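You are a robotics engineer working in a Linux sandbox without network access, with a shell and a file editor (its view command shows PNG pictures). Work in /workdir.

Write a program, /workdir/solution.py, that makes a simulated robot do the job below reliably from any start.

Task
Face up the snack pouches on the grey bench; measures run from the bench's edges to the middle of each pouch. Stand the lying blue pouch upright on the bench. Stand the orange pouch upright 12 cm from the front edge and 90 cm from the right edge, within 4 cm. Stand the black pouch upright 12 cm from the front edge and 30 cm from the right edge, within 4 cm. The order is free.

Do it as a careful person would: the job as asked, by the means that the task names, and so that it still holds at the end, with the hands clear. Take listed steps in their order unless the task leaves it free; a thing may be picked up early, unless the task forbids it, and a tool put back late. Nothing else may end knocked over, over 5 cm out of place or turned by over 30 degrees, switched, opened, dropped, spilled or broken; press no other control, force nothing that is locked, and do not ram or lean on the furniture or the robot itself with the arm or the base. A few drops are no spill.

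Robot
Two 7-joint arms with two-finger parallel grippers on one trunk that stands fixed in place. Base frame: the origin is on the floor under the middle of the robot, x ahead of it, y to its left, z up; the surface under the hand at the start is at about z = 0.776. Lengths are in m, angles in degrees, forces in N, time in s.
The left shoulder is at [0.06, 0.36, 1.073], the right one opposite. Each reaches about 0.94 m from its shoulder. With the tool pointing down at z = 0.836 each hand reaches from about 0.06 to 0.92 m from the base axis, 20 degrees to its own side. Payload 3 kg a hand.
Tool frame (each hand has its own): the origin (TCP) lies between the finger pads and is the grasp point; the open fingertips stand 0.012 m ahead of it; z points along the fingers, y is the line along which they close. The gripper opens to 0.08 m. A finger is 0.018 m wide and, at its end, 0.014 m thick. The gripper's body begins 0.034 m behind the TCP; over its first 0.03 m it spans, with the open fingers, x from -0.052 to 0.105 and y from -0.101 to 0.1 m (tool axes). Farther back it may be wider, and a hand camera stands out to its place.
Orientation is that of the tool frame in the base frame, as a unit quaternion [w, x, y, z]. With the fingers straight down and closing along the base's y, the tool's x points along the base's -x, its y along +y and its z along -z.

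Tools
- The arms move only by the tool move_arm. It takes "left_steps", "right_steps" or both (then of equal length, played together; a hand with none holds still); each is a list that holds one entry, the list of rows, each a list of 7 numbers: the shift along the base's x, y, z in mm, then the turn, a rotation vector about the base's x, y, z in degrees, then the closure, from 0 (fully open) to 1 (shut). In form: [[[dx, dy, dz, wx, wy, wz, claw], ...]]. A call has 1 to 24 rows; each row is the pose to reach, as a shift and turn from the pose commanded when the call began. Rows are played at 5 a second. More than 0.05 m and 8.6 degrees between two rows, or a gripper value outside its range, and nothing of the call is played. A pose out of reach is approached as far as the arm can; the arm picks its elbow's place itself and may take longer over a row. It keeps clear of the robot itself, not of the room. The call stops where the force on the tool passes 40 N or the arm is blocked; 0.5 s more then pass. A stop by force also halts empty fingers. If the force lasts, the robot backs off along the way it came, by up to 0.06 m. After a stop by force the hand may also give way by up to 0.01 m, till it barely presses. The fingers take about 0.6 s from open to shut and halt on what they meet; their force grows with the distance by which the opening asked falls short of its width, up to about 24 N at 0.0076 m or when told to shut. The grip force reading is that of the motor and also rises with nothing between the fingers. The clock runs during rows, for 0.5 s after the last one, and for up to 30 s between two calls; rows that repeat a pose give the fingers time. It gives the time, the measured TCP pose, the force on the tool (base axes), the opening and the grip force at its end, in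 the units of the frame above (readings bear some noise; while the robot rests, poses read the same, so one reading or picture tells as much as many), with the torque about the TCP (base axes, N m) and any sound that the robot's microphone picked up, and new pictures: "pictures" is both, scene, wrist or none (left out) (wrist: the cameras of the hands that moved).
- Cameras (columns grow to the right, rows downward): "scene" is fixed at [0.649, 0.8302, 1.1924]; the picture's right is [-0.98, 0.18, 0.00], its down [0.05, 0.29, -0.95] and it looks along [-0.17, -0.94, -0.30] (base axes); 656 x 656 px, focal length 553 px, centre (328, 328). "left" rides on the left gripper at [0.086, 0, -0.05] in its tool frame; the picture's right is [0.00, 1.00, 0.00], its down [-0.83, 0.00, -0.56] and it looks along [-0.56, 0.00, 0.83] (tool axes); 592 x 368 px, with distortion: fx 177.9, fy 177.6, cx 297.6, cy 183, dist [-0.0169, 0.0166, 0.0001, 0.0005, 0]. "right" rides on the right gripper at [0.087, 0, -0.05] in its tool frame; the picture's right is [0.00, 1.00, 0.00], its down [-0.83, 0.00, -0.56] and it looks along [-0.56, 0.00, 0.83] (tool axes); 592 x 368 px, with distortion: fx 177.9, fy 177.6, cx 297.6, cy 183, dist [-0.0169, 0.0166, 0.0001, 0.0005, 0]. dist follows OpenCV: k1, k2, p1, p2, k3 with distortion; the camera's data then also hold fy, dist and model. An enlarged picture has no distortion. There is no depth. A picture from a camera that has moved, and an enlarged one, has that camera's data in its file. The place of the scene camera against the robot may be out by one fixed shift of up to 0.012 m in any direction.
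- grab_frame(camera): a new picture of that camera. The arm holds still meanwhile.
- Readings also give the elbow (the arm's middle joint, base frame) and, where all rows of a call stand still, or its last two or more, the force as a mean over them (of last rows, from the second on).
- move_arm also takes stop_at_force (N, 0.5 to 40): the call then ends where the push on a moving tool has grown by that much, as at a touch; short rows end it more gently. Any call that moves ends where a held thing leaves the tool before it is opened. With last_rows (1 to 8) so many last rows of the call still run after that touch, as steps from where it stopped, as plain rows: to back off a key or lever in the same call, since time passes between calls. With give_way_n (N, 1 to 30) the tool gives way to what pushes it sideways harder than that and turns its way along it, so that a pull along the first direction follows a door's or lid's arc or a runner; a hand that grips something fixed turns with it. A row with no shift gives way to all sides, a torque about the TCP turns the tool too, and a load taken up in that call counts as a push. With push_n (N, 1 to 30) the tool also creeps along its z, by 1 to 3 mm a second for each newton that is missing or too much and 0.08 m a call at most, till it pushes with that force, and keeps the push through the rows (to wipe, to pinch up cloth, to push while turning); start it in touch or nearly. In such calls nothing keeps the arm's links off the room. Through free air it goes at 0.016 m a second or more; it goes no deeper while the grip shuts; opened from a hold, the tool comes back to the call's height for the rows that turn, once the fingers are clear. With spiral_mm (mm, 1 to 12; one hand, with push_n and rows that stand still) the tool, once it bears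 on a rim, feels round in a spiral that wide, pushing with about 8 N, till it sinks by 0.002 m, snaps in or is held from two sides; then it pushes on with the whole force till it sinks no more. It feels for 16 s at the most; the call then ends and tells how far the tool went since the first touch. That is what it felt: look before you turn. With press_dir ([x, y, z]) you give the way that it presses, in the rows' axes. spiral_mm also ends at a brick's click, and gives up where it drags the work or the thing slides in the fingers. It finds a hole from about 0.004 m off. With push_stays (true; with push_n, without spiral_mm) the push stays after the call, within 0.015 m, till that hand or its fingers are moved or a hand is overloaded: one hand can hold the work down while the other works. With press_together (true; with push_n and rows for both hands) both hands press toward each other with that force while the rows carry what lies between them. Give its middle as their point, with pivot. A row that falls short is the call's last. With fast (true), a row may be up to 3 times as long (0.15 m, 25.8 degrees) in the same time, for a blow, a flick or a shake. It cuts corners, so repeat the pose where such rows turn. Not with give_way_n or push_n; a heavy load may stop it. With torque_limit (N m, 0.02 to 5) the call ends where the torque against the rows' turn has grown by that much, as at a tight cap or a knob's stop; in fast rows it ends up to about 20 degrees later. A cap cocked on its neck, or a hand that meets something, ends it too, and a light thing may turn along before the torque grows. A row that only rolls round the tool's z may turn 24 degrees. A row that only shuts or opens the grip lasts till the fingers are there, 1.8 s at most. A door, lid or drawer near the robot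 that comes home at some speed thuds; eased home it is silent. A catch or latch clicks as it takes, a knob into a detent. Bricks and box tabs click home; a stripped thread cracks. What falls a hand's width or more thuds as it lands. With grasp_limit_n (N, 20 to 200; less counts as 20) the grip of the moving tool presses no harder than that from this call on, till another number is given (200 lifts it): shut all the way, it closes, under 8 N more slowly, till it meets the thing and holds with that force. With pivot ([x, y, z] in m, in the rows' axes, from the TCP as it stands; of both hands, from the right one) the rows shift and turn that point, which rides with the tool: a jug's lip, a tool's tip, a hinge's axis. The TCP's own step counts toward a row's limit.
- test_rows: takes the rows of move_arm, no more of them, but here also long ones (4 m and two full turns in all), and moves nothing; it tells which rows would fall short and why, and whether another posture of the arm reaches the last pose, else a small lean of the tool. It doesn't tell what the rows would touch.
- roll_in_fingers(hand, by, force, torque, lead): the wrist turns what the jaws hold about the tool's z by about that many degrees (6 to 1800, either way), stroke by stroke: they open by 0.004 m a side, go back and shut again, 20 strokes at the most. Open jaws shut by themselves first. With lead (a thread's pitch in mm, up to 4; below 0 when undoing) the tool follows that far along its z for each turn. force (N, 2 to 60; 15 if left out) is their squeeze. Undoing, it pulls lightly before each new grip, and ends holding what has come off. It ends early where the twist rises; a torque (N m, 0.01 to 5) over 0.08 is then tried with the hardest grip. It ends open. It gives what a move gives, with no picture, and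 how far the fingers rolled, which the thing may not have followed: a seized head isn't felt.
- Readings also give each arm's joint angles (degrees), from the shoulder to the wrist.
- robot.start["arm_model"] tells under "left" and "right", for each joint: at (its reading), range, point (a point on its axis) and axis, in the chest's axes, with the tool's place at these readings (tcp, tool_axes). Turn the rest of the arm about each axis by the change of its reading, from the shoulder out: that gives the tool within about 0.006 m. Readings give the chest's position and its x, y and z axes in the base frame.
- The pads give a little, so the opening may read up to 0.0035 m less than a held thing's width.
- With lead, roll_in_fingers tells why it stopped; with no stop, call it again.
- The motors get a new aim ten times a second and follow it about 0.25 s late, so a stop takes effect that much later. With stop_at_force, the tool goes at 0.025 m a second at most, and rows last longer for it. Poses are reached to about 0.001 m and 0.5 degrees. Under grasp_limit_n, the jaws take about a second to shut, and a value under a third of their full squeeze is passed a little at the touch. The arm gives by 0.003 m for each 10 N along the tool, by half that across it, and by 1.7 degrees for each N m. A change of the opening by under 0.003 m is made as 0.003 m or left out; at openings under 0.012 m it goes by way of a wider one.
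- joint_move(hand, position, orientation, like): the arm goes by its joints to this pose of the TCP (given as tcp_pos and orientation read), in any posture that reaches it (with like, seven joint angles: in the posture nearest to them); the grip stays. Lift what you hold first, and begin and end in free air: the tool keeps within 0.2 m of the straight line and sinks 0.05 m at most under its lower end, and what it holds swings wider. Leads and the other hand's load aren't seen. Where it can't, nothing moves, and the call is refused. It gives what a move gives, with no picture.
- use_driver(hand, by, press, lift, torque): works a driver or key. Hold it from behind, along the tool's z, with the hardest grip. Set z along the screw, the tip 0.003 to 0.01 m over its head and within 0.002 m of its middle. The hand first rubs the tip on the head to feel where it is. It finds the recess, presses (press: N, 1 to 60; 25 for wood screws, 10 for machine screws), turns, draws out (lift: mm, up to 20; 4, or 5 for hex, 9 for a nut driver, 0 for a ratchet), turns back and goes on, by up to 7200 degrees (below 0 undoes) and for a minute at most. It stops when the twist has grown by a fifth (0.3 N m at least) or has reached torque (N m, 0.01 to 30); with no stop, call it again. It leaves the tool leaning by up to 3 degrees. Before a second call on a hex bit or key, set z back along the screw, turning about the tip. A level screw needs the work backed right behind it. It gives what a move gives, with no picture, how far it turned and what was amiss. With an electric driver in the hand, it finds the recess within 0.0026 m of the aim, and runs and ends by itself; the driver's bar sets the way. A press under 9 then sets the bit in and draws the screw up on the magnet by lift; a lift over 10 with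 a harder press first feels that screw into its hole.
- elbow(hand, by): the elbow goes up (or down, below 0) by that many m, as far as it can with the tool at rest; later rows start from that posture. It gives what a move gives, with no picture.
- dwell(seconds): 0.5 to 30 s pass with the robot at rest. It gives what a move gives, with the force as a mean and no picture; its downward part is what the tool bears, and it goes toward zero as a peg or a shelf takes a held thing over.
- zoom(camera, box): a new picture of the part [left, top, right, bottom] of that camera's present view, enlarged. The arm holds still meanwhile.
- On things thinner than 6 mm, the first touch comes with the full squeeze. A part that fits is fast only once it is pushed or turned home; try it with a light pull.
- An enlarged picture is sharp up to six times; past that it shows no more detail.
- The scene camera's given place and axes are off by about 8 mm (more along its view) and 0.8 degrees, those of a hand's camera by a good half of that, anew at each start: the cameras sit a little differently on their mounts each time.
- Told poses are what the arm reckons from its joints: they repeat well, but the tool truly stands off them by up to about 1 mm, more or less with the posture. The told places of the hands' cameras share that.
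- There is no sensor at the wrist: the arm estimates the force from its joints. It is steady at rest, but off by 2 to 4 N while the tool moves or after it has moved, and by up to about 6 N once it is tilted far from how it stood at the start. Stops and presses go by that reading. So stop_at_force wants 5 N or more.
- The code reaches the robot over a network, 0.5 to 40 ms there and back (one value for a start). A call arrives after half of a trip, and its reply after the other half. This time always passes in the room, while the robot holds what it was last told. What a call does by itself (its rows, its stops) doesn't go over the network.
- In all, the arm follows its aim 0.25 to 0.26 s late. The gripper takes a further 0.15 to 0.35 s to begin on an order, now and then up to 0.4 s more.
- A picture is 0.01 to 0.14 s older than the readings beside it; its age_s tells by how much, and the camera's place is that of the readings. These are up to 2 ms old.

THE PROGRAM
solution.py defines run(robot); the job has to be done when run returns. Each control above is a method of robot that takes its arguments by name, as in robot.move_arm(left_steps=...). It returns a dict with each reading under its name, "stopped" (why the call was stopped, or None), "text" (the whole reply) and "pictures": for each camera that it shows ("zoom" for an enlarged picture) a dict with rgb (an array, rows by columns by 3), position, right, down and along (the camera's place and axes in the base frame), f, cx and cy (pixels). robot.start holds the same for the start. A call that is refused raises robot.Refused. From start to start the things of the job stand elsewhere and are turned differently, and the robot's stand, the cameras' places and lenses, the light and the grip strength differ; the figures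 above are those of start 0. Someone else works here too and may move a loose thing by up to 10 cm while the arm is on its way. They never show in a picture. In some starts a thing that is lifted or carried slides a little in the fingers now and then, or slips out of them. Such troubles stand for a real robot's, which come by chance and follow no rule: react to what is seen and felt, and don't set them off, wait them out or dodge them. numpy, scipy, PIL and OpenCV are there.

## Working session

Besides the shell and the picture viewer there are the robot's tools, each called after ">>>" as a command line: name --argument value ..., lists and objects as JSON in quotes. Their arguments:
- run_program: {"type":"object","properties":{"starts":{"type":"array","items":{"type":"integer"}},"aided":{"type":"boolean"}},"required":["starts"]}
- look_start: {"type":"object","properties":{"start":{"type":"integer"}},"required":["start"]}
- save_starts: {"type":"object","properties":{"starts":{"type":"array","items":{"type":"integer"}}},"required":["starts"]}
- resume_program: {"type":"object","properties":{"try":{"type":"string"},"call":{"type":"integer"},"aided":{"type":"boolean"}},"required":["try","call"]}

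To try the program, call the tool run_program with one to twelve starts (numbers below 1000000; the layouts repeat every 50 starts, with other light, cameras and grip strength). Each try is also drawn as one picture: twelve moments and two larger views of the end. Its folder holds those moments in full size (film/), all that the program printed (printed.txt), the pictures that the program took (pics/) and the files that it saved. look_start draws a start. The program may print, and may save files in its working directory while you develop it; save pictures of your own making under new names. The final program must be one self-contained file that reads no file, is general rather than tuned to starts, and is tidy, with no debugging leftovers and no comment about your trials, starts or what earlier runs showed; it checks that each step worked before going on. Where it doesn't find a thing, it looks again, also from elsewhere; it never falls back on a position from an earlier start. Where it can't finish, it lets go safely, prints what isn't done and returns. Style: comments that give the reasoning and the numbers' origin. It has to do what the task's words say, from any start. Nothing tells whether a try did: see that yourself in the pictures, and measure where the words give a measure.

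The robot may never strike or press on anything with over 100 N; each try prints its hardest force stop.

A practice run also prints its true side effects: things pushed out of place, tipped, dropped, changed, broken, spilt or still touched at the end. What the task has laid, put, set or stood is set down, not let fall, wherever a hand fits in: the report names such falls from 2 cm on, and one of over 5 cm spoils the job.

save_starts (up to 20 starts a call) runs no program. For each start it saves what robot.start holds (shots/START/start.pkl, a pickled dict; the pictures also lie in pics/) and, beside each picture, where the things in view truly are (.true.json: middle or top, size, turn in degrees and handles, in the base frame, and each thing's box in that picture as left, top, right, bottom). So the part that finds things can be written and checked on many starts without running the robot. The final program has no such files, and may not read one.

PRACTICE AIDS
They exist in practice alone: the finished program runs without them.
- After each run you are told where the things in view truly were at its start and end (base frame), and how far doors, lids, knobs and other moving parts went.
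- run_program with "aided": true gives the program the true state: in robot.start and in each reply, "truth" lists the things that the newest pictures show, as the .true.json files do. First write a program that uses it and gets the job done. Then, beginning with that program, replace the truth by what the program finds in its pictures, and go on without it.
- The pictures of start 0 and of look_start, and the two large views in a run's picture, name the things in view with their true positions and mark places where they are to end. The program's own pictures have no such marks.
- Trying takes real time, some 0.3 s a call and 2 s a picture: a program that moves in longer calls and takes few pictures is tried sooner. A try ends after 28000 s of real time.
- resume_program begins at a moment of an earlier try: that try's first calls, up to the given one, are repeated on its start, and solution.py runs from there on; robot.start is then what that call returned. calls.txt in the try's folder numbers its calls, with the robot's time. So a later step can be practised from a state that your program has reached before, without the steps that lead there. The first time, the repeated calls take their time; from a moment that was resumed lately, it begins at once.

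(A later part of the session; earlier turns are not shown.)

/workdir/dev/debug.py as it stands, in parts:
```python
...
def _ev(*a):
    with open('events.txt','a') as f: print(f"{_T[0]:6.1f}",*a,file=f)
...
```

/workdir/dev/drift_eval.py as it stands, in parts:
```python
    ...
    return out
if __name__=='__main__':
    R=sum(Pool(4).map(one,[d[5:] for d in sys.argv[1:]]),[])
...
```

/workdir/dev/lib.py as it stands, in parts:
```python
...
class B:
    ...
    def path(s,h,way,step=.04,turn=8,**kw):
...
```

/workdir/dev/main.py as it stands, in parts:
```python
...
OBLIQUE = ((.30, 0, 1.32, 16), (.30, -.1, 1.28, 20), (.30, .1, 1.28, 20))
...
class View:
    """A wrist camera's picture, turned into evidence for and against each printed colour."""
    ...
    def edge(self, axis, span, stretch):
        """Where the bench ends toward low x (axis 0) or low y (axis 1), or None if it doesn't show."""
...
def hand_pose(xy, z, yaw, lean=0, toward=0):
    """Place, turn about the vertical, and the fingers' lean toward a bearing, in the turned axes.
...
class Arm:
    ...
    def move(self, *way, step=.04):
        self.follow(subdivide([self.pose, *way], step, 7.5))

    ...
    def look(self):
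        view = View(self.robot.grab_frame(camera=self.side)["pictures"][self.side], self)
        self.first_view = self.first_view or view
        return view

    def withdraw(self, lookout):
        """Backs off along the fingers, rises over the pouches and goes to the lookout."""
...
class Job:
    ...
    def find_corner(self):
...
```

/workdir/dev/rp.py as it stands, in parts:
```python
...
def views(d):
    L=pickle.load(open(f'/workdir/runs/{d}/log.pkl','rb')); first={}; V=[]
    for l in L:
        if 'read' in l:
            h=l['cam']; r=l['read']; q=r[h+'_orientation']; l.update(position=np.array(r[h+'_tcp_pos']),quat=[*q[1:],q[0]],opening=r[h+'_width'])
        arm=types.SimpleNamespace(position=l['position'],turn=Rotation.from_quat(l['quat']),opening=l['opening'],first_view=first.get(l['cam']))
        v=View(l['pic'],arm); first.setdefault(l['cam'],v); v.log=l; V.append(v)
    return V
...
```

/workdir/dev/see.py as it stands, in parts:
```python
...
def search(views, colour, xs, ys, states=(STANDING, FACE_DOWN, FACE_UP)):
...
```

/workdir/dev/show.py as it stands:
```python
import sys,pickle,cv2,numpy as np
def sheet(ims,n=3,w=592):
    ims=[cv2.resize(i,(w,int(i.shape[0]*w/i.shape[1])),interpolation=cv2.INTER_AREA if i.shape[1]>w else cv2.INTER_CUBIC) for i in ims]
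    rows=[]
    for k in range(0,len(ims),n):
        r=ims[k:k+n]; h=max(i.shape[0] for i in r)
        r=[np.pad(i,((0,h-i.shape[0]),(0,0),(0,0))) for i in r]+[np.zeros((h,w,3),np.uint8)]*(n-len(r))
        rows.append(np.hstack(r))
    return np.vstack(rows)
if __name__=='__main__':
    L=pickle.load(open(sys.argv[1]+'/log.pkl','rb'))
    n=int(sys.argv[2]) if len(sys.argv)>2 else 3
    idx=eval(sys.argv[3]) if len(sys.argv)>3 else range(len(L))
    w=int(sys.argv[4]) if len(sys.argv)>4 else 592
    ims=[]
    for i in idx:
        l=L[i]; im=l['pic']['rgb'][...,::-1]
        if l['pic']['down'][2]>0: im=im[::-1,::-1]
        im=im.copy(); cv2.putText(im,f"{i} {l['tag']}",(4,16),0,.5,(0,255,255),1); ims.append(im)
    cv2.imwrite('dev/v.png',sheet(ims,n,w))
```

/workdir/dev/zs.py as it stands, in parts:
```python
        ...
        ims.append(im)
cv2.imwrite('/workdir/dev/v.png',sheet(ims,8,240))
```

```bash
cd /workdir; ls dev; echo; cat dev/debug.py; echo; cat dev/rp.py; echo; ls runs/026_start68 runs/026_start68/pics | head -80; cat runs/026_start68/calls.txt | cut -c1-200 | head -20
```

```text
arc.py
data.py
debug.py
drift_eval.py
e1.py
e10.py
e11.py
e2.py
e3.py
e4.py
e5.py
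e6.py
e7.py
e8.py
e9.py
ev.sh
geo.py
grips.py
last.sh
lib.py
main.py
main_v1.py
main_v2.py
main_v3.py
main_v4.py
pm.py
pr.sh
rp.py
see.py
sheet.py
sheet0.png
sheet1.png
sheet2.png
sheet2.py
show.py
t1.py
t10.py
t11.py
t12.py
t2.py
t3.py
t4.py
t5.py
t6.py
t7.py
t8.py
t9.py
tab.py
v.png
w.png
x_blue.py
x_topple.py
z.png
zs.py



# ======== dev logging ========
import pickle as _pk
_LOG=[]; _T=[0]; _TR=[None]; _EV=[]
def _short(t):
    o=[]
    for x in t or []:
        if 'pouch' in x['name']: o.append(f"{x['name'][:4]} {x['centre']} top {x.get('top_z',x.get('foot_top_z',[0,0])[1])}")
    return ' | '.join(o)
def _ev(*a):
    with open('events.txt','a') as f: print(f"{_T[0]:6.1f}",*a,file=f)
_note=Arm.note
def _n(self,reply):
    _note(self,reply); _T[0]=reply['t']; self.q=reply[self.side+'_joint angles']; self.F=reply[self.side+'_ft_force']; self.M=reply[self.side+'_moment']
    _ev('   ',self.side[0],np.round(self.pose,3).tolist(),'F',self.F,'w',self.opening,self.squeeze,'q',np.round(self.q).astype(int).tolist()+self.M,(reply.get('stopped') or '')[:90],_short(reply.get('truth')))
Arm.note=_n
def _look(self):
    r=self.robot.grab_frame(camera=self.side); pic=r['pictures'][self.side]
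    _LOG.append(dict(tag=f"{_T[0]:.0f}s",cam=self.side,pic=pic,truth=r.get('truth'),position=self.position,quat=self.turn.as_quat(),opening=self.opening))
    _pk.dump(_LOG,open('log.pkl','wb')); _ev('look',len(_LOG)-1,self.side,_short(r.get('truth')))
    view=View(pic,self); self.first_view=self.first_view or view
    return view
Arm.look=_look
def _ps(p): return None if p is None else f"{p.colour} {p.state} {np.round(p.xy,3).tolist()} {p.yaw:.0f} b {p.bend} fit {p.fit:.2f} sc {p.score:.3f}"
_find=find
def find(*a,**k):
    p=_find(*a,**k); _ev('find',_ps(p)); return p
def _wrap(cls,name,fmt=None):
    f=getattr(cls,name)
    if isinstance(cls.__dict__[name],staticmethod): f=(lambda f0:lambda self,*a,**k:f0(*a,**k))(f)
    def g(self,*a,**k):
        _ev('>',name)
        try: r=f(self,*a,**k)
        except Setback as e: _ev('SETBACK',name,e); raise
        if fmt: _ev('<',name,fmt(self,r,*a))
        return r
    setattr(cls,name,g)
_wrap(Job,'find_corner',lambda s,r:r)
_wrap(Job,'next_plan',lambda s,r:r and (r.arm.side,r.pouch.colour,round(r.room,3),round(r.cost,2),np.round(r.way[1],3).tolist(),np.round(r.way[-1],3).tolist()))
for _k in('survey','set_down','let_go','carry','stand_up','recover'): _wrap(Job,_k)
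_wrap(Arm,'pinch'); _wrap(Arm,'reaches',lambda s,r,w:r)
_wrap(Job,'confirm'); _wrap(View,'drift',lambda s,r,*a:round(r,3))

import pickle,sys,types,time,importlib
sys.path.insert(0,'/workdir/dev')
from main import *
import main
from show import sheet
def views(d):
    L=pickle.load(open(f'/workdir/runs/{d}/log.pkl','rb')); first={}; V=[]
    for l in L:
        if 'read' in l:
            h=l['cam']; r=l['read']; q=r[h+'_orientation']; l.update(position=np.array(r[h+'_tcp_pos']),quat=[*q[1:],q[0]],opening=r[h+'_width'])
        arm=types.SimpleNamespace(position=l['position'],turn=Rotation.from_quat(l['quat']),opening=l['opening'],first_view=first.get(l['cam']))
        v=View(l['pic'],arm); first.setdefault(l['cam'],v); v.log=l; V.append(v)
    return V
def draw(v,pouches=(),ev=None,crop=None):
    im=v.picture['rgb'][...,::-1]
    if ev: im=(np.dstack([v.evidence(ev,1),v.evidence(ev,2),v.evidence(ev,0)])*127+128).astype(np.uint8)
    im=cv2.resize(im,None,fx=3,fy=3,interpolation=cv2.INTER_CUBIC)
    for p in pouches:
        P,N,z=patches(p.state,24); R=about_z(p.yaw); P=R.apply(P)+[*p.xy,BENCH_Z]; N=R.apply(N)
        ok=((v.position-P)*N).sum(1)>0; u,w=v.project(*P[ok].T)
        for a,b,k in zip(u,w,z[ok]): cv2.circle(im,(int(a*3+1.5),int(b*3+1.5)),1,[(255,255,0),(0,0,255),(255,0,255),(0,255,0)][k],-1)
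    if crop is not None:
        u,w=v.project(*np.array([[*crop,.92]]).T); u,w=int(np.clip(u[0],90,500))*3,int(np.clip(w[0],70,297))*3
        im=im[w-210:w+210,u-270:u+270]
    return im[::-1,::-1].copy()
def ps(p): return None if p is None else f"{p.colour} {p.state} {np.round(p.xy,3).tolist()} {p.yaw:.0f} fit {p.fit:.2f} sc {p.score:.3f}"

runs/026_start68:
calls.txt
film
film.png
pics
printed.txt
solution.py

runs/026_start68/pics:
000_left.json
000_left.png
000_right.json
000_right.png
000_scene.json
000_scene.png
004_left.json
004_left.png
005_right.json
005_right.png
008_left.json
008_left.png
009_right.json
009_right.png
015_right.json
015_right.png
017_right.json
017_right.png
036_right.json
036_right.png
039_right.json
039_right.png
041_left.json
041_left.png
042_right.json
042_right.png
049_right.json
049_right.png
053_right.json
053_right.png
058_right.json
058_right.png
077_left.json
077_left.png
079_left.json
079_left.png
083_left.json
083_left.png
084_right.json
084_right.png
088_left.json
088_left.png
091_left.json
091_left.png
108_left.json
108_left.png
110_left.json
110_left.png
113_left.json
113_left.png
114_right.json
114_right.png
1 2.6 s move_arm
2 5.4 s move_arm
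3 5.4 s grab_frame
4 5.8 s grab_frame
5 7.7 s move_arm
6 8.8 s move_arm
7 8.8 s grab_frame
8 9.0 s grab_frame
9 14.5 s test_rows
10 19.8 s move_arm
11 20.9 s move_arm
12 20.9 s grab_frame
13 24.4 s move_arm
14 24.4 s grab_frame
15 28.8 s move_arm
16 30.1 s move_arm
17 33.7 s move_arm
18 36.4 s move_arm
19 37.1 s move_arm
20 37.9 s move_arm
```

View /workdir/runs/026_start68/film.png

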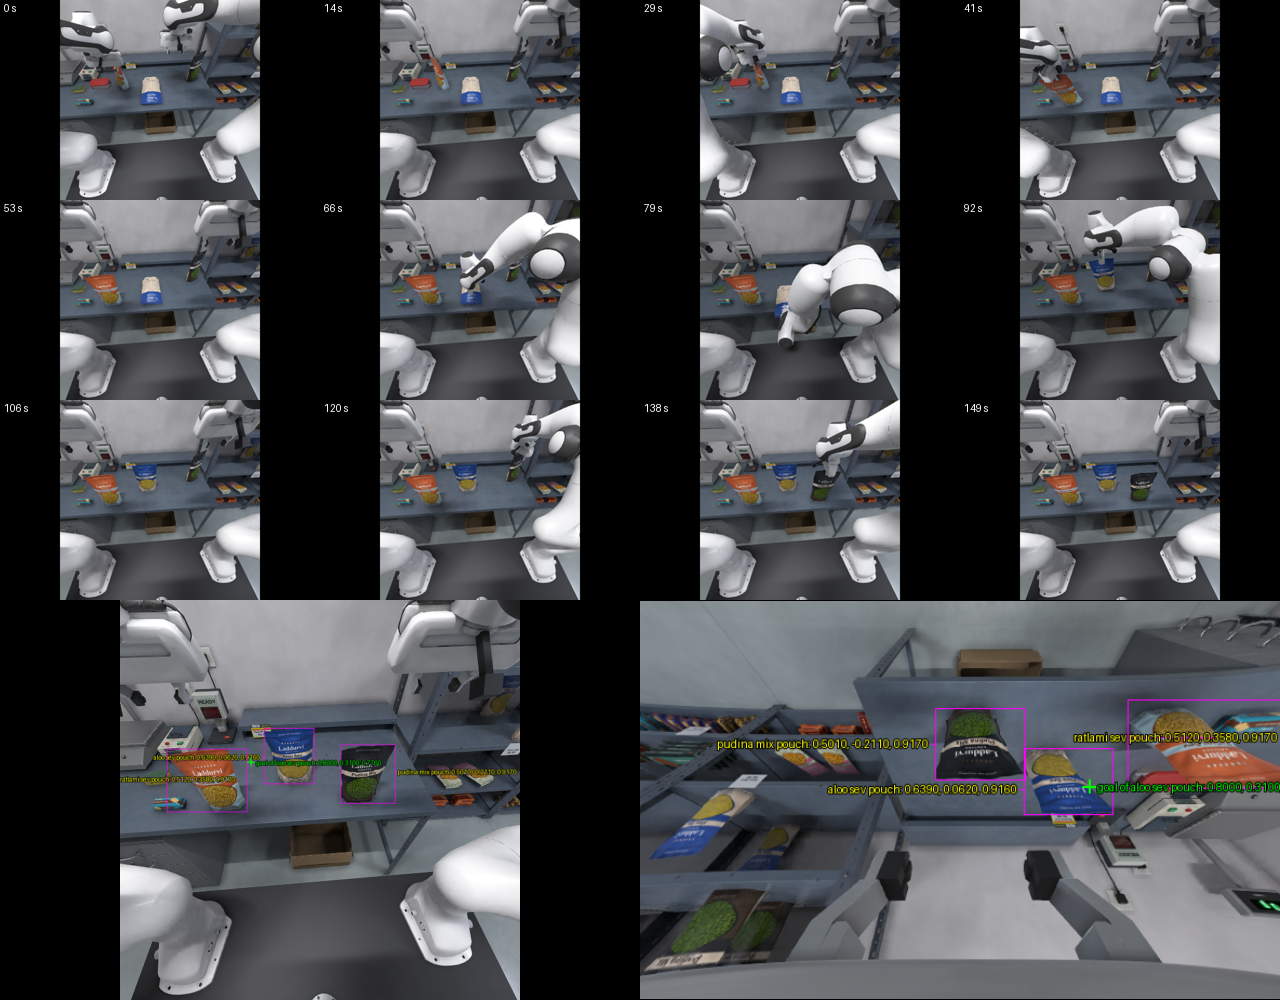

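```bash
cd /workdir; cat runs/026_start68/pics/005_right.json; echo; cat > dev/corner.py <<'E'
import glob,json,sys,types,re,pickle,numpy as np
sys.path.insert(0,'/workdir/dev')
from main import *
from PIL import Image
def load(f,first=None):
    j=json.load(open(f)); j=dict(j); j['rgb']=np.array(Image.open(f[:-5]+'.png').convert('RGB'))
    return j
for d in sorted(glob.glob('runs/02[135]_*')):
    t=open(d+'/events.txt').read()
    c=np.array(re.search(r'< find_corner \[(.*?)\]',t).group(1).split(),float)
    tr=np.array([min((.35,.4,.45),key=lambda x:abs(x-c[0])),min((-.59,-.54,-.49),key=lambda x:abs(x-c[1]))])
    print(d,np.round((c-tr)*100,1))
E
python3 dev/corner.py
```

```text
{"position": [0.3071, -0.2388, 1.3676], "right": [0.0027, 1.0, 0.0002], "down": [0.742, -0.0022, 0.6705], "along": [0.6705, -0.0016, -0.742], "f": 177.9, "cx": 297.6, "cy": 183.0, "fy": 177.6, "dist": [-0.0169, 0.0166, 0.0001, 0.0005, 0], "model": "radial", "age_s": 0.034}
runs/021_start0 [-0.5  0.6]
runs/021_start11 [0.3 0.3]
runs/021_start17 [0.1 0.7]
runs/021_start18 [-0.3 -0.2]
runs/021_start19 [0.  0.7]
runs/021_start20 [0.5 0.1]
runs/021_start21 [-0.3  0.7]
runs/021_start22 [-0.   0.6]
runs/021_start23 [-0.6  0.4]
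runs/021_start24 [0.4 0.9]
runs/021_start3 [-0.8  1.4]
runs/021_start7 [-0.1  0.9]
runs/023_start1 [0.2 0.5]
runs/023_start10 [-0.5  0.6]
runs/023_start12 [0.2 0.1]
runs/023_start17 [0.1 0.7]
runs/023_start19 [0.  0.8]
runs/023_start20 [0.5 0.1]
runs/023_start21 [-0.3  0.7]
runs/023_start22 [-0.   0.6]
runs/023_start23 [-0.6  0.4]
runs/023_start25 [-0.5  1.2]
runs/023_start28 [-0.3  0.7]
runs/023_start4 [-0.2  0.2]
runs/025_start50 [-0.1  0.3]
runs/025_start51 [-0.2  0.1]
runs/025_start52 [-0.  -0.1]
runs/025_start53 [-0.3  0.5]
runs/025_start54 [-0.3 -0.6]
runs/025_start55 [-0.3  0.3]
runs/025_start56 [-0.6 -1. ]
runs/025_start57 [-0.3  0.5]
runs/025_start58 [-0.1  0.2]
runs/025_start59 [-0.9  0.9]
runs/025_start60 [-0.2  0.3]
runs/025_start61 [-0.9  0.6]
```

```bash
cd /workdir; cat > dev/split.py <<'E'
import glob,re,sys,numpy as np
rows=[]
for d in sorted(glob.glob(sys.argv[1])):
    t=open(d+'/events.txt').read()
    c=np.array(re.search(r'< find_corner \[(.*?)\]',t).group(1).split(),float)
    tr=np.array([min((.35,.4,.45),key=lambda x:abs(x-c[0])),min((-.59,-.54,-.49),key=lambda x:abs(x-c[1]))])
    for col,k,g in (('orange','ratl',(.12,.9)),('black','pudi',(.12,.3))):
        true=np.array(eval(re.findall(k+r' (\[.*?\])',t)[-1]))[:2]
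        fit=np.array(eval(re.findall('find '+col+r' standing (\[.*?\])',t)[-1]))
        rows.append((col,*(c-tr),*(true-c-g),*(fit-true),*(true-tr-g),np.hypot(*(true-tr-g)),np.hypot(*(fit-c-g)),np.hypot(*(fit-c-true+tr))))
        if rows[-1][-3]>.016: print(d,col,np.round(np.array(rows[-1][1:])*100,1))
for col in ('orange','black'):
    a=np.array([r[1:] for r in rows if r[0]==col])*100
    print(col,'   corner | placed-aim | fit-true | total | err meas measerr'); 
    for n,f in (('mean',np.mean),('sd',np.std),('max',lambda a,axis:abs(a).max(axis))): print(n,np.round(f(a,axis=0),2))
E
python3 dev/split.py 'runs/02[135]_*'
cat > dev/c68.py <<'E'
import glob,json,sys,types,numpy as np
sys.path.insert(0,'/workdir/dev')
from main import *
from PIL import Image
def view(f,first=None):
    j=json.load(open(f+'.json')); j['rgb']=np.array(Image.open(f+'.png').convert('RGB'))
    A=np.array([j['right'],j['down'],j['along']]); T=np.array([[0,1,0],[-.83,0,-.56],[-.56,0,.83]]); R=Rotation.from_matrix(A.T@T)
    arm=types.SimpleNamespace(position=np.array(j['position'])-R.apply([.086,0,-.05]),turn=R,opening=.08,first_view=first)
    return View(j,arm)
if __name__=='__main__':
  for d in sorted(glob.glob('runs/026_*')):
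    L=sorted(glob.glob(d+'/pics/*_left.png'))[1][:-4]; R=sorted(glob.glob(d+'/pics/*_right.png'))[1][:-4]
    l,r=view(L),view(R)
    f=l.edge(0,(.2,.65),(-.1,.5)),r.edge(0,(.2,.65),(-.42,.1)); m=np.mean(f)
    print(d,np.round(f,4),np.round(r.edge(1,(-.85,-.25),(m+.01,m+.3)),4))
E
python3 dev/c68.py
```

```text
runs/021_start3 orange [-0.8  1.4  0.4  0.2  0.  -0.2 -0.4  1.6  1.6  0.4  1.8]
runs/021_start3 black [-0.8  1.4 -0.4  0.1  0.1  0.6 -1.2  1.5  1.9  0.8  1.2]
runs/023_start19 orange [ 0.   0.8  0.2  1.5  0.  -0.5  0.2  2.3  2.3  1.   1.3]
runs/023_start25 black [-0.5  1.2 -0.3  0.6  0.   0.5 -0.8  1.8  2.   1.2  0.8]
runs/025_start54 orange [-0.3 -0.6  0.2 -1.2  0.2 -0.9 -0.1 -1.8  1.8  2.1  0.6]
runs/025_start59 black [-0.9  0.9 -1.  -0.5  0.1  0.6 -1.9  0.4  1.9  1.   1. ]
runs/025_start61 black [-0.9  0.6 -0.4  1.2  0.3  0.1 -1.3  1.8  2.2  1.3  1.3]
orange    corner | placed-aim | fit-true | total | err meas measerr
mean [-0.19  0.44  0.    0.03  0.26 -0.13 -0.18  0.47  0.79  0.75  0.85]
sd [0.35 0.44 0.16 0.5  0.38 0.34 0.38 0.72 0.53 0.35 0.38]
max [0.92 1.38 0.46 1.53 0.9  0.9  1.   2.3  2.31 2.12 1.76]
black    corner | placed-aim | fit-true | total | err meas measerr
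mean [-0.19  0.44 -0.51  0.1   0.57  0.02 -0.7   0.54  1.08  0.7   0.97]
sd [0.35 0.44 0.19 0.51 0.43 0.38 0.42 0.63 0.43 0.33 0.31]
max [0.92 1.38 1.04 1.23 1.3  1.1  1.9  1.8  2.22 1.67 1.59]
runs/026_start62 [0.3517 0.3412] -0.4862
runs/026_start63 [0.393  0.3938] -0.5293
runs/026_start64 [0.4016 0.3961] -0.5913
runs/026_start65 [0.4026 0.3909] -0.535
runs/026_start66 [0.4421 0.4465] -0.5282
runs/026_start67 [0.3979 0.3914] -0.5833
runs/026_start68 [0.3813 0.3936] -0.5289
runs/026_start69 [0.3437 0.3458] -0.5368
runs/026_start70 [0.3503 0.3534] -0.5407
runs/026_start71 [0.4377 0.4506] -0.4859
runs/026_start72 [0.3996 0.403 ] -0.483
runs/026_start73 [0.4008 0.4053] -0.5453
```

```bash
cd /workdir; cat > dev/x_corner.py <<'E'


def run(robot):
    job = Job(robot)
    c = job.find_corner(); _ev('corner', c)
    arm = job.arms[1]
    arm.move(hand_pose(*arm.gate, 180)); arm.look()
    arm.move(hand_pose(*arm.gate, 180, 8)); arm.look()
    arm.move(hand_pose((.5,-.25), 1.3, 180, 8)); arm.look()
    arm.move(hand_pose((.58,-.25), 1.3, 180)); arm.look()
    arm.withdraw(OBLIQUE[0]); arm.look()
E
cat dev/main.py dev/debug.py dev/x_corner.py > solution.py
```

```text
(no output)
```

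>>> run_program --starts '[68,63,66,71,3,25,54,56,59,61,24,72]' --aided true

```text
start 68: the program ran to its end; ended at 24 s after 16 calls; force stops 0; side effects: none; picture: runs/027_start68/film.png
truly, at the start (base frame, m): aloo sev pouch middle [0.599, 0.03, 0.814], turned -90.0 degrees; filling bench top [0.8, 0.31, 0.776], turned -90.0 degrees; ratlami sev pouch middle [0.716, 0.3, 0.917], turned -146.0 degrees; pudina mix pouch middle [0.763, -0.401, 0.917], turned -57.0 degrees; lid middle [0.725, 0.515, 0.835], turned -88.0 degrees; food box middle [0.725, 0.515, 0.806], turned -88.0 degrees; vanilla round pack middle [0.52, 0.6, 0.798], turned -90.0 degrees
truly, at the end (base frame, m): aloo sev pouch middle [0.599, 0.03, 0.814], turned -90.0 degrees; filling bench top [0.8, 0.31, 0.776], turned -90.0 degrees; ratlami sev pouch middle [0.716, 0.3, 0.917], turned -146.0 degrees; pudina mix pouch middle [0.763, -0.401, 0.917], turned -57.0 degrees

start 63: the program ran to its end; ended at 23 s after 16 calls; force stops 0; side effects: none; picture: runs/027_start63/film.png
truly, at the start (base frame, m): aloo sev pouch middle [0.599, 0.03, 0.814], turned -90.0 degrees; ratlami sev pouch middle [0.742, 0.29, 0.917], turned -130.0 degrees; pudina mix pouch middle [0.763, -0.235, 0.917], turned 155.0 degrees; lid middle [0.725, 0.515, 0.835], turned -88.0 degrees; food box middle [0.725, 0.515, 0.806], turned -88.0 degrees; vanilla round pack middle [0.52, 0.6, 0.798], turned -90.0 degrees
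truly, at the end (base frame, m): aloo sev pouch middle [0.599, 0.03, 0.814], turned -90.0 degrees; ratlami sev pouch middle [0.742, 0.29, 0.917], turned -130.0 degrees; pudina mix pouch middle [0.763, -0.235, 0.917], turned 155.0 degrees

start 66: the program ran to its end; ended at 23 s after 16 calls; force stops 0; side effects: none; picture: runs/027_start66/film.png
truly, at the start (base frame, m): aloo sev pouch middle [0.649, 0.03, 0.814], turned -90.0 degrees; filling bench top [0.85, 0.31, 0.776], turned -90.0 degrees; ratlami sev pouch middle [0.795, 0.316, 0.917], turned 134.0 degrees; pudina mix pouch middle [0.812, -0.374, 0.917], turned 60.0 degrees; lid middle [0.775, 0.515, 0.835], turned -88.0 degrees; food box middle [0.775, 0.515, 0.806], turned -88.0 degrees
truly, at the end (base frame, m): aloo sev pouch middle [0.649, 0.03, 0.814], turned -90.0 degrees; ratlami sev pouch middle [0.795, 0.316, 0.917], turned 134.0 degrees; pudina mix pouch middle [0.812, -0.374, 0.917], turned 60.0 degrees

start 71: the program ran to its end; ended at 23 s after 16 calls; force stops 0; side effects: none; picture: runs/027_start71/film.png
truly, at the start (base frame, m): aloo sev pouch middle [0.649, 0.08, 0.814], turned -90.0 degrees; ratlami sev pouch middle [0.768, 0.306, 0.917], turned 20.0 degrees; pudina mix pouch middle [0.816, -0.365, 0.917], turned -46.0 degrees
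truly, at the end (base frame, m): aloo sev pouch middle [0.649, 0.08, 0.814], turned -90.0 degrees; ratlami sev pouch middle [0.768, 0.306, 0.917], turned 20.0 degrees; pudina mix pouch middle [0.816, -0.365, 0.917], turned -46.0 degrees

start 3: the program ran to its end; ended at 23 s after 16 calls; force stops 0; side effects: none; picture: runs/027_start3/film.png
truly, at the start (base frame, m): aloo sev pouch middle [0.649, 0.03, 0.814], turned -90.0 degrees; ratlami sev pouch middle [0.788, 0.256, 0.917], turned -55.0 degrees; pudina mix pouch middle [0.828, -0.232, 0.917], turned -131.0 degrees; lid middle [0.775, 0.515, 0.835], turned -88.0 degrees; vanilla round pack middle [0.57, 0.6, 0.798], turned -90.0 degrees; food box middle [0.775, 0.515, 0.806], turned -88.0 degrees
truly, at the end (base frame, m): aloo sev pouch middle [0.649, 0.03, 0.814], turned -90.0 degrees; ratlami sev pouch middle [0.788, 0.256, 0.917], turned -55.0 degrees; pudina mix pouch middle [0.828, -0.232, 0.917], turned -131.0 degrees

start 25: the program ran to its end; ended at 23 s after 16 calls; force stops 0; side effects: none; picture: runs/027_start25/film.png
truly, at the start (base frame, m): aloo sev pouch middle [0.599, 0.03, 0.814], turned -90.0 degrees; filling bench top [0.8, 0.31, 0.776], turned -90.0 degrees; ratlami sev pouch middle [0.681, 0.208, 0.917], turned -11.0 degrees; pudina mix pouch middle [0.778, -0.276, 0.917], turned -38.0 degrees; lid middle [0.725, 0.515, 0.835], turned -88.0 degrees; vanilla round pack middle [0.52, 0.6, 0.798], turned -90.0 degrees; food box middle [0.725, 0.515, 0.806], turned -88.0 degrees
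truly, at the end (base frame, m): aloo sev pouch middle [0.599, 0.03, 0.814], turned -90.0 degrees; filling bench top [0.8, 0.31, 0.776], turned -90.0 degrees; ratlami sev pouch middle [0.681, 0.208, 0.917], turned -11.0 degrees; pudina mix pouch middle [0.778, -0.276, 0.917], turned -38.0 degrees

start 54: the program ran to its end; ended at 23 s after 16 calls; force stops 0; side effects: none; picture: runs/027_start54/film.png
truly, at the start (base frame, m): aloo sev pouch middle [0.549, 0.03, 0.814], turned -90.0 degrees; filling bench top [0.75, 0.31, 0.776], turned -90.0 degrees; ratlami sev pouch middle [0.707, 0.305, 0.917], turned -170.0 degrees; pudina mix pouch middle [0.727, -0.357, 0.917], turned 53.0 degrees; lid middle [0.675, 0.515, 0.835], turned -88.0 degrees; food box middle [0.675, 0.515, 0.806], turned -88.0 degrees
truly, at the end (base frame, m): aloo sev pouch middle [0.549, 0.03, 0.814], turned -90.0 degrees; ratlami sev pouch middle [0.707, 0.305, 0.917], turned -170.0 degrees; pudina mix pouch middle [0.727, -0.357, 0.917], turned 53.0 degrees

start 56: the program ran to its end; ended at 25 s after 16 calls; force stops 0; side effects: none; picture: runs/027_start56/film.png
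truly, at the start (base frame, m): aloo sev pouch middle [0.599, 0.03, 0.814], turned -90.0 degrees; filling bench top [0.8, 0.31, 0.776], turned -90.0 degrees; ratlami sev pouch middle [0.755, 0.234, 0.917], turned -149.0 degrees; pudina mix pouch middle [0.781, -0.369, 0.917], turned 144.0 degrees; lid middle [0.725, 0.515, 0.835], turned -88.0 degrees; food box middle [0.725, 0.515, 0.806], turned -88.0 degrees; vanilla round pack middle [0.52, 0.6, 0.798], turned -90.0 degrees
truly, at the end (base frame, m): aloo sev pouch middle [0.599, 0.03, 0.814], turned -90.0 degrees; filling bench top [0.8, 0.31, 0.776], turned -90.0 degrees; ratlami sev pouch middle [0.755, 0.234, 0.917], turned -149.0 degrees; pudina mix pouch middle [0.781, -0.369, 0.917], turned 144.0 degrees

start 59: the program ran to its end; ended at 23 s after 16 calls; force stops 0; side effects: none; picture: runs/027_start59/film.png
truly, at the start (base frame, m): aloo sev pouch middle [0.649, 0.08, 0.814], turned -90.0 degrees; filling bench top [0.85, 0.36, 0.776], turned -90.0 degrees; ratlami sev pouch middle [0.755, 0.377, 0.917], turned -175.0 degrees; pudina mix pouch middle [0.843, -0.354, 0.917], turned -143.0 degrees
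truly, at the end (base frame, m): aloo sev pouch middle [0.649, 0.08, 0.814], turned -90.0 degrees; filling bench top [0.85, 0.36, 0.776], turned -90.0 degrees; ratlami sev pouch middle [0.755, 0.377, 0.917], turned -175.0 degrees; pudina mix pouch middle [0.843, -0.354, 0.917], turned -143.0 degrees

start 61: the program ran to its end; ended at 25 s after 16 calls; force stops 0; side effects: none; picture: runs/027_start61/film.png
truly, at the start (base frame, m): aloo sev pouch middle [0.649, 0.08, 0.814], turned -90.0 degrees; filling bench top [0.85, 0.36, 0.776], turned -90.0 degrees; ratlami sev pouch middle [0.713, 0.393, 0.917], turned 169.0 degrees; pudina mix pouch middle [0.836, -0.302, 0.917], turned 25.0 degrees; vanilla round pack middle [0.57, 0.65, 0.798], turned -90.0 degrees
truly, at the end (base frame, m): aloo sev pouch middle [0.649, 0.08, 0.814], turned -90.0 degrees; filling bench top [0.85, 0.36, 0.776], turned -90.0 degrees; ratlami sev pouch middle [0.713, 0.393, 0.917], turned 169.0 degrees; pudina mix pouch middle [0.836, -0.302, 0.917], turned 25.0 degrees

start 24: the program ran to its end; ended at 23 s after 16 calls; force stops 0; side effects: none; picture: runs/027_start24/film.png
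truly, at the start (base frame, m): aloo sev pouch middle [0.549, -0.02, 0.814], turned -90.0 degrees; filling bench top [0.75, 0.26, 0.776], turned -90.0 degrees; ratlami sev pouch middle [0.704, 0.23, 0.917], turned -163.0 degrees; pudina mix pouch middle [0.731, -0.317, 0.917], turned 69.0 degrees; lid middle [0.675, 0.465, 0.835], turned -88.0 degrees; food box middle [0.675, 0.465, 0.806], turned -88.0 degrees; vanilla round pack middle [0.47, 0.55, 0.798], turned -90.0 degrees
truly, at the end (base frame, m): aloo sev pouch middle [0.549, -0.02, 0.814], turned -90.0 degrees; filling bench top [0.75, 0.26, 0.776], turned -90.0 degrees; ratlami sev pouch middle [0.704, 0.23, 0.917], turned -163.0 degrees; pudina mix pouch middle [0.731, -0.317, 0.917], turned 69.0 degrees

start 72: the program ran to its end; ended at 23 s after 16 calls; force stops 0; side effects: none; picture: runs/027_start72/film.png
truly, at the start (base frame, m): aloo sev pouch middle [0.599, 0.08, 0.814], turned -90.0 degrees; filling bench top [0.8, 0.36, 0.776], turned -90.0 degrees; ratlami sev pouch middle [0.676, 0.255, 0.917], turned -12.0 degrees; pudina mix pouch middle [0.782, -0.169, 0.917], turned 70.0 degrees; lid middle [0.725, 0.565, 0.835], turned -88.0 degrees; vanilla round pack middle [0.52, 0.65, 0.798], turned -90.0 degrees; food box middle [0.725, 0.565, 0.806], turned -88.0 degrees
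truly, at the end (base frame, m): aloo sev pouch middle [0.599, 0.08, 0.814], turned -90.0 degrees; filling bench top [0.8, 0.36, 0.776], turned -90.0 degrees; ratlami sev pouch middle [0.676, 0.255, 0.917], turned -12.0 degrees; pudina mix pouch middle [0.782, -0.169, 0.917], turned 70.0 degrees
```

```bash
cd /workdir; cp dev/main.py solution.py; cat > dev/c2.py <<'E'
import glob,sys
sys.path.insert(0,'/workdir/dev')
from rp import *
out=[]
for d in sorted(glob.glob('runs/027_*')):
    V=views(d[5:]); l,r=V[:2]
    f=l.edge(0,(.2,.65),(-.1,.5)),r.edge(0,(.2,.65),(-.42,.1)); m=np.mean(f); s=r.edge(1,(-.85,-.25),(m+.01,m+.3))
    tr=np.array([min((.35,.4,.45),key=lambda x:abs(x-m)),min((-.59,-.54,-.49),key=lambda x:abs(x-s))])
    row=[m-tr[0],f[1]-tr[0],s-tr[1]]
    for v in V[2:6]:
        a=v.edge(0,(m-.06,m+.06),(-.42,.1)); b=v.edge(1,(s-.06,s+.06),(m+.01,m+.3))
        row+=[np.nan if a is None else a-tr[0],np.nan if b is None else b-tr[1]]
    out.append(row); print(d,np.round(np.array(row)*100,1))
a=np.array(out)*100
print('mean',np.round(np.nanmean(a,0),2)); print('sd',np.round(np.nanstd(a,0),2))
for k in range(4):
    e=(a[:,1:3]+a[:,3+2*k:5+2*k])/2; print(k,np.round(e.mean(0),2),np.round(e.std(0),2),np.round(abs(e).max(0),2))
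V=views('027_start68')
cv2.imwrite('dev/v.png',np.vstack([np.hstack([V[i].picture['rgb'][...,::-1] for i in p]) for p in ((1,2),(3,5))]))
E
python3 dev/c2.py
```

```text
runs/027_start24 [ 0.4  0.1  0.9  0.3  1.   0.3  1.  -0.   0.9  0.5  0.9]
runs/027_start25 [-0.5 -0.9  1.2  0.5 -0.5  0.3 -0.5  0.7 -0.5  0.8 -0.4]
runs/027_start3 [-0.8 -1.   1.4  0.7 -0.1  0.8 -0.1  0.9 -0.1  0.4  0. ]
runs/027_start54 [-0.3 -0.7 -0.6  0.3  0.6  0.   0.5 -0.1  0.6  0.4  0.7]
runs/027_start56 [-0.6 -0.8 -1.  -0.3  0.9 -0.3  0.9  0.1  1.  -0.   1.1]
runs/027_start59 [-0.9 -1.3  0.9  0.9 -1.1  0.9 -1.1  1.1 -1.1  0.9 -1. ]
runs/027_start61 [-0.9 -0.7  0.6  0.7 -0.3  0.7 -0.2  0.7 -0.2  0.2 -0.1]
runs/027_start63 [-0.6 -0.5  1.1 -0.1  0.4 -0.2  0.4  0.2  0.4  0.3  0.3]
runs/027_start66 [-0.6 -0.3  1.1  0.1 -0.5  0.2 -0.4  0.2 -0.4  0.1 -0.4]
runs/027_start68 [-1.3 -0.6  1.1  0.3  0.2  0.4  0.2  0.4  0.1  0.1  0.2]
runs/027_start71 [-0.6  0.   0.4 -0.3 -0.1 -0.4  0.1 -0.3  0.2 -0.6  0.1]
runs/027_start72 [ 0.1  0.3  0.7 -0.4  0.4 -0.4  0.5 -0.   0.4  0.1  0.3]
mean [-0.53 -0.55  0.65  0.24  0.08  0.18  0.11  0.32  0.12  0.26  0.14]
sd [0.43 0.47 0.7  0.42 0.6  0.43 0.58 0.41 0.58 0.39 0.57]
0 [-0.16  0.36] [0.18 0.32] [0.55 0.91]
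1 [-0.18  0.38] [0.19 0.33] [0.6  0.92]
2 [-0.12  0.38] [0.14 0.3 ] [0.41 0.88]
3 [-0.14  0.39] [0.21 0.3 ] [0.44 0.9 ]
```

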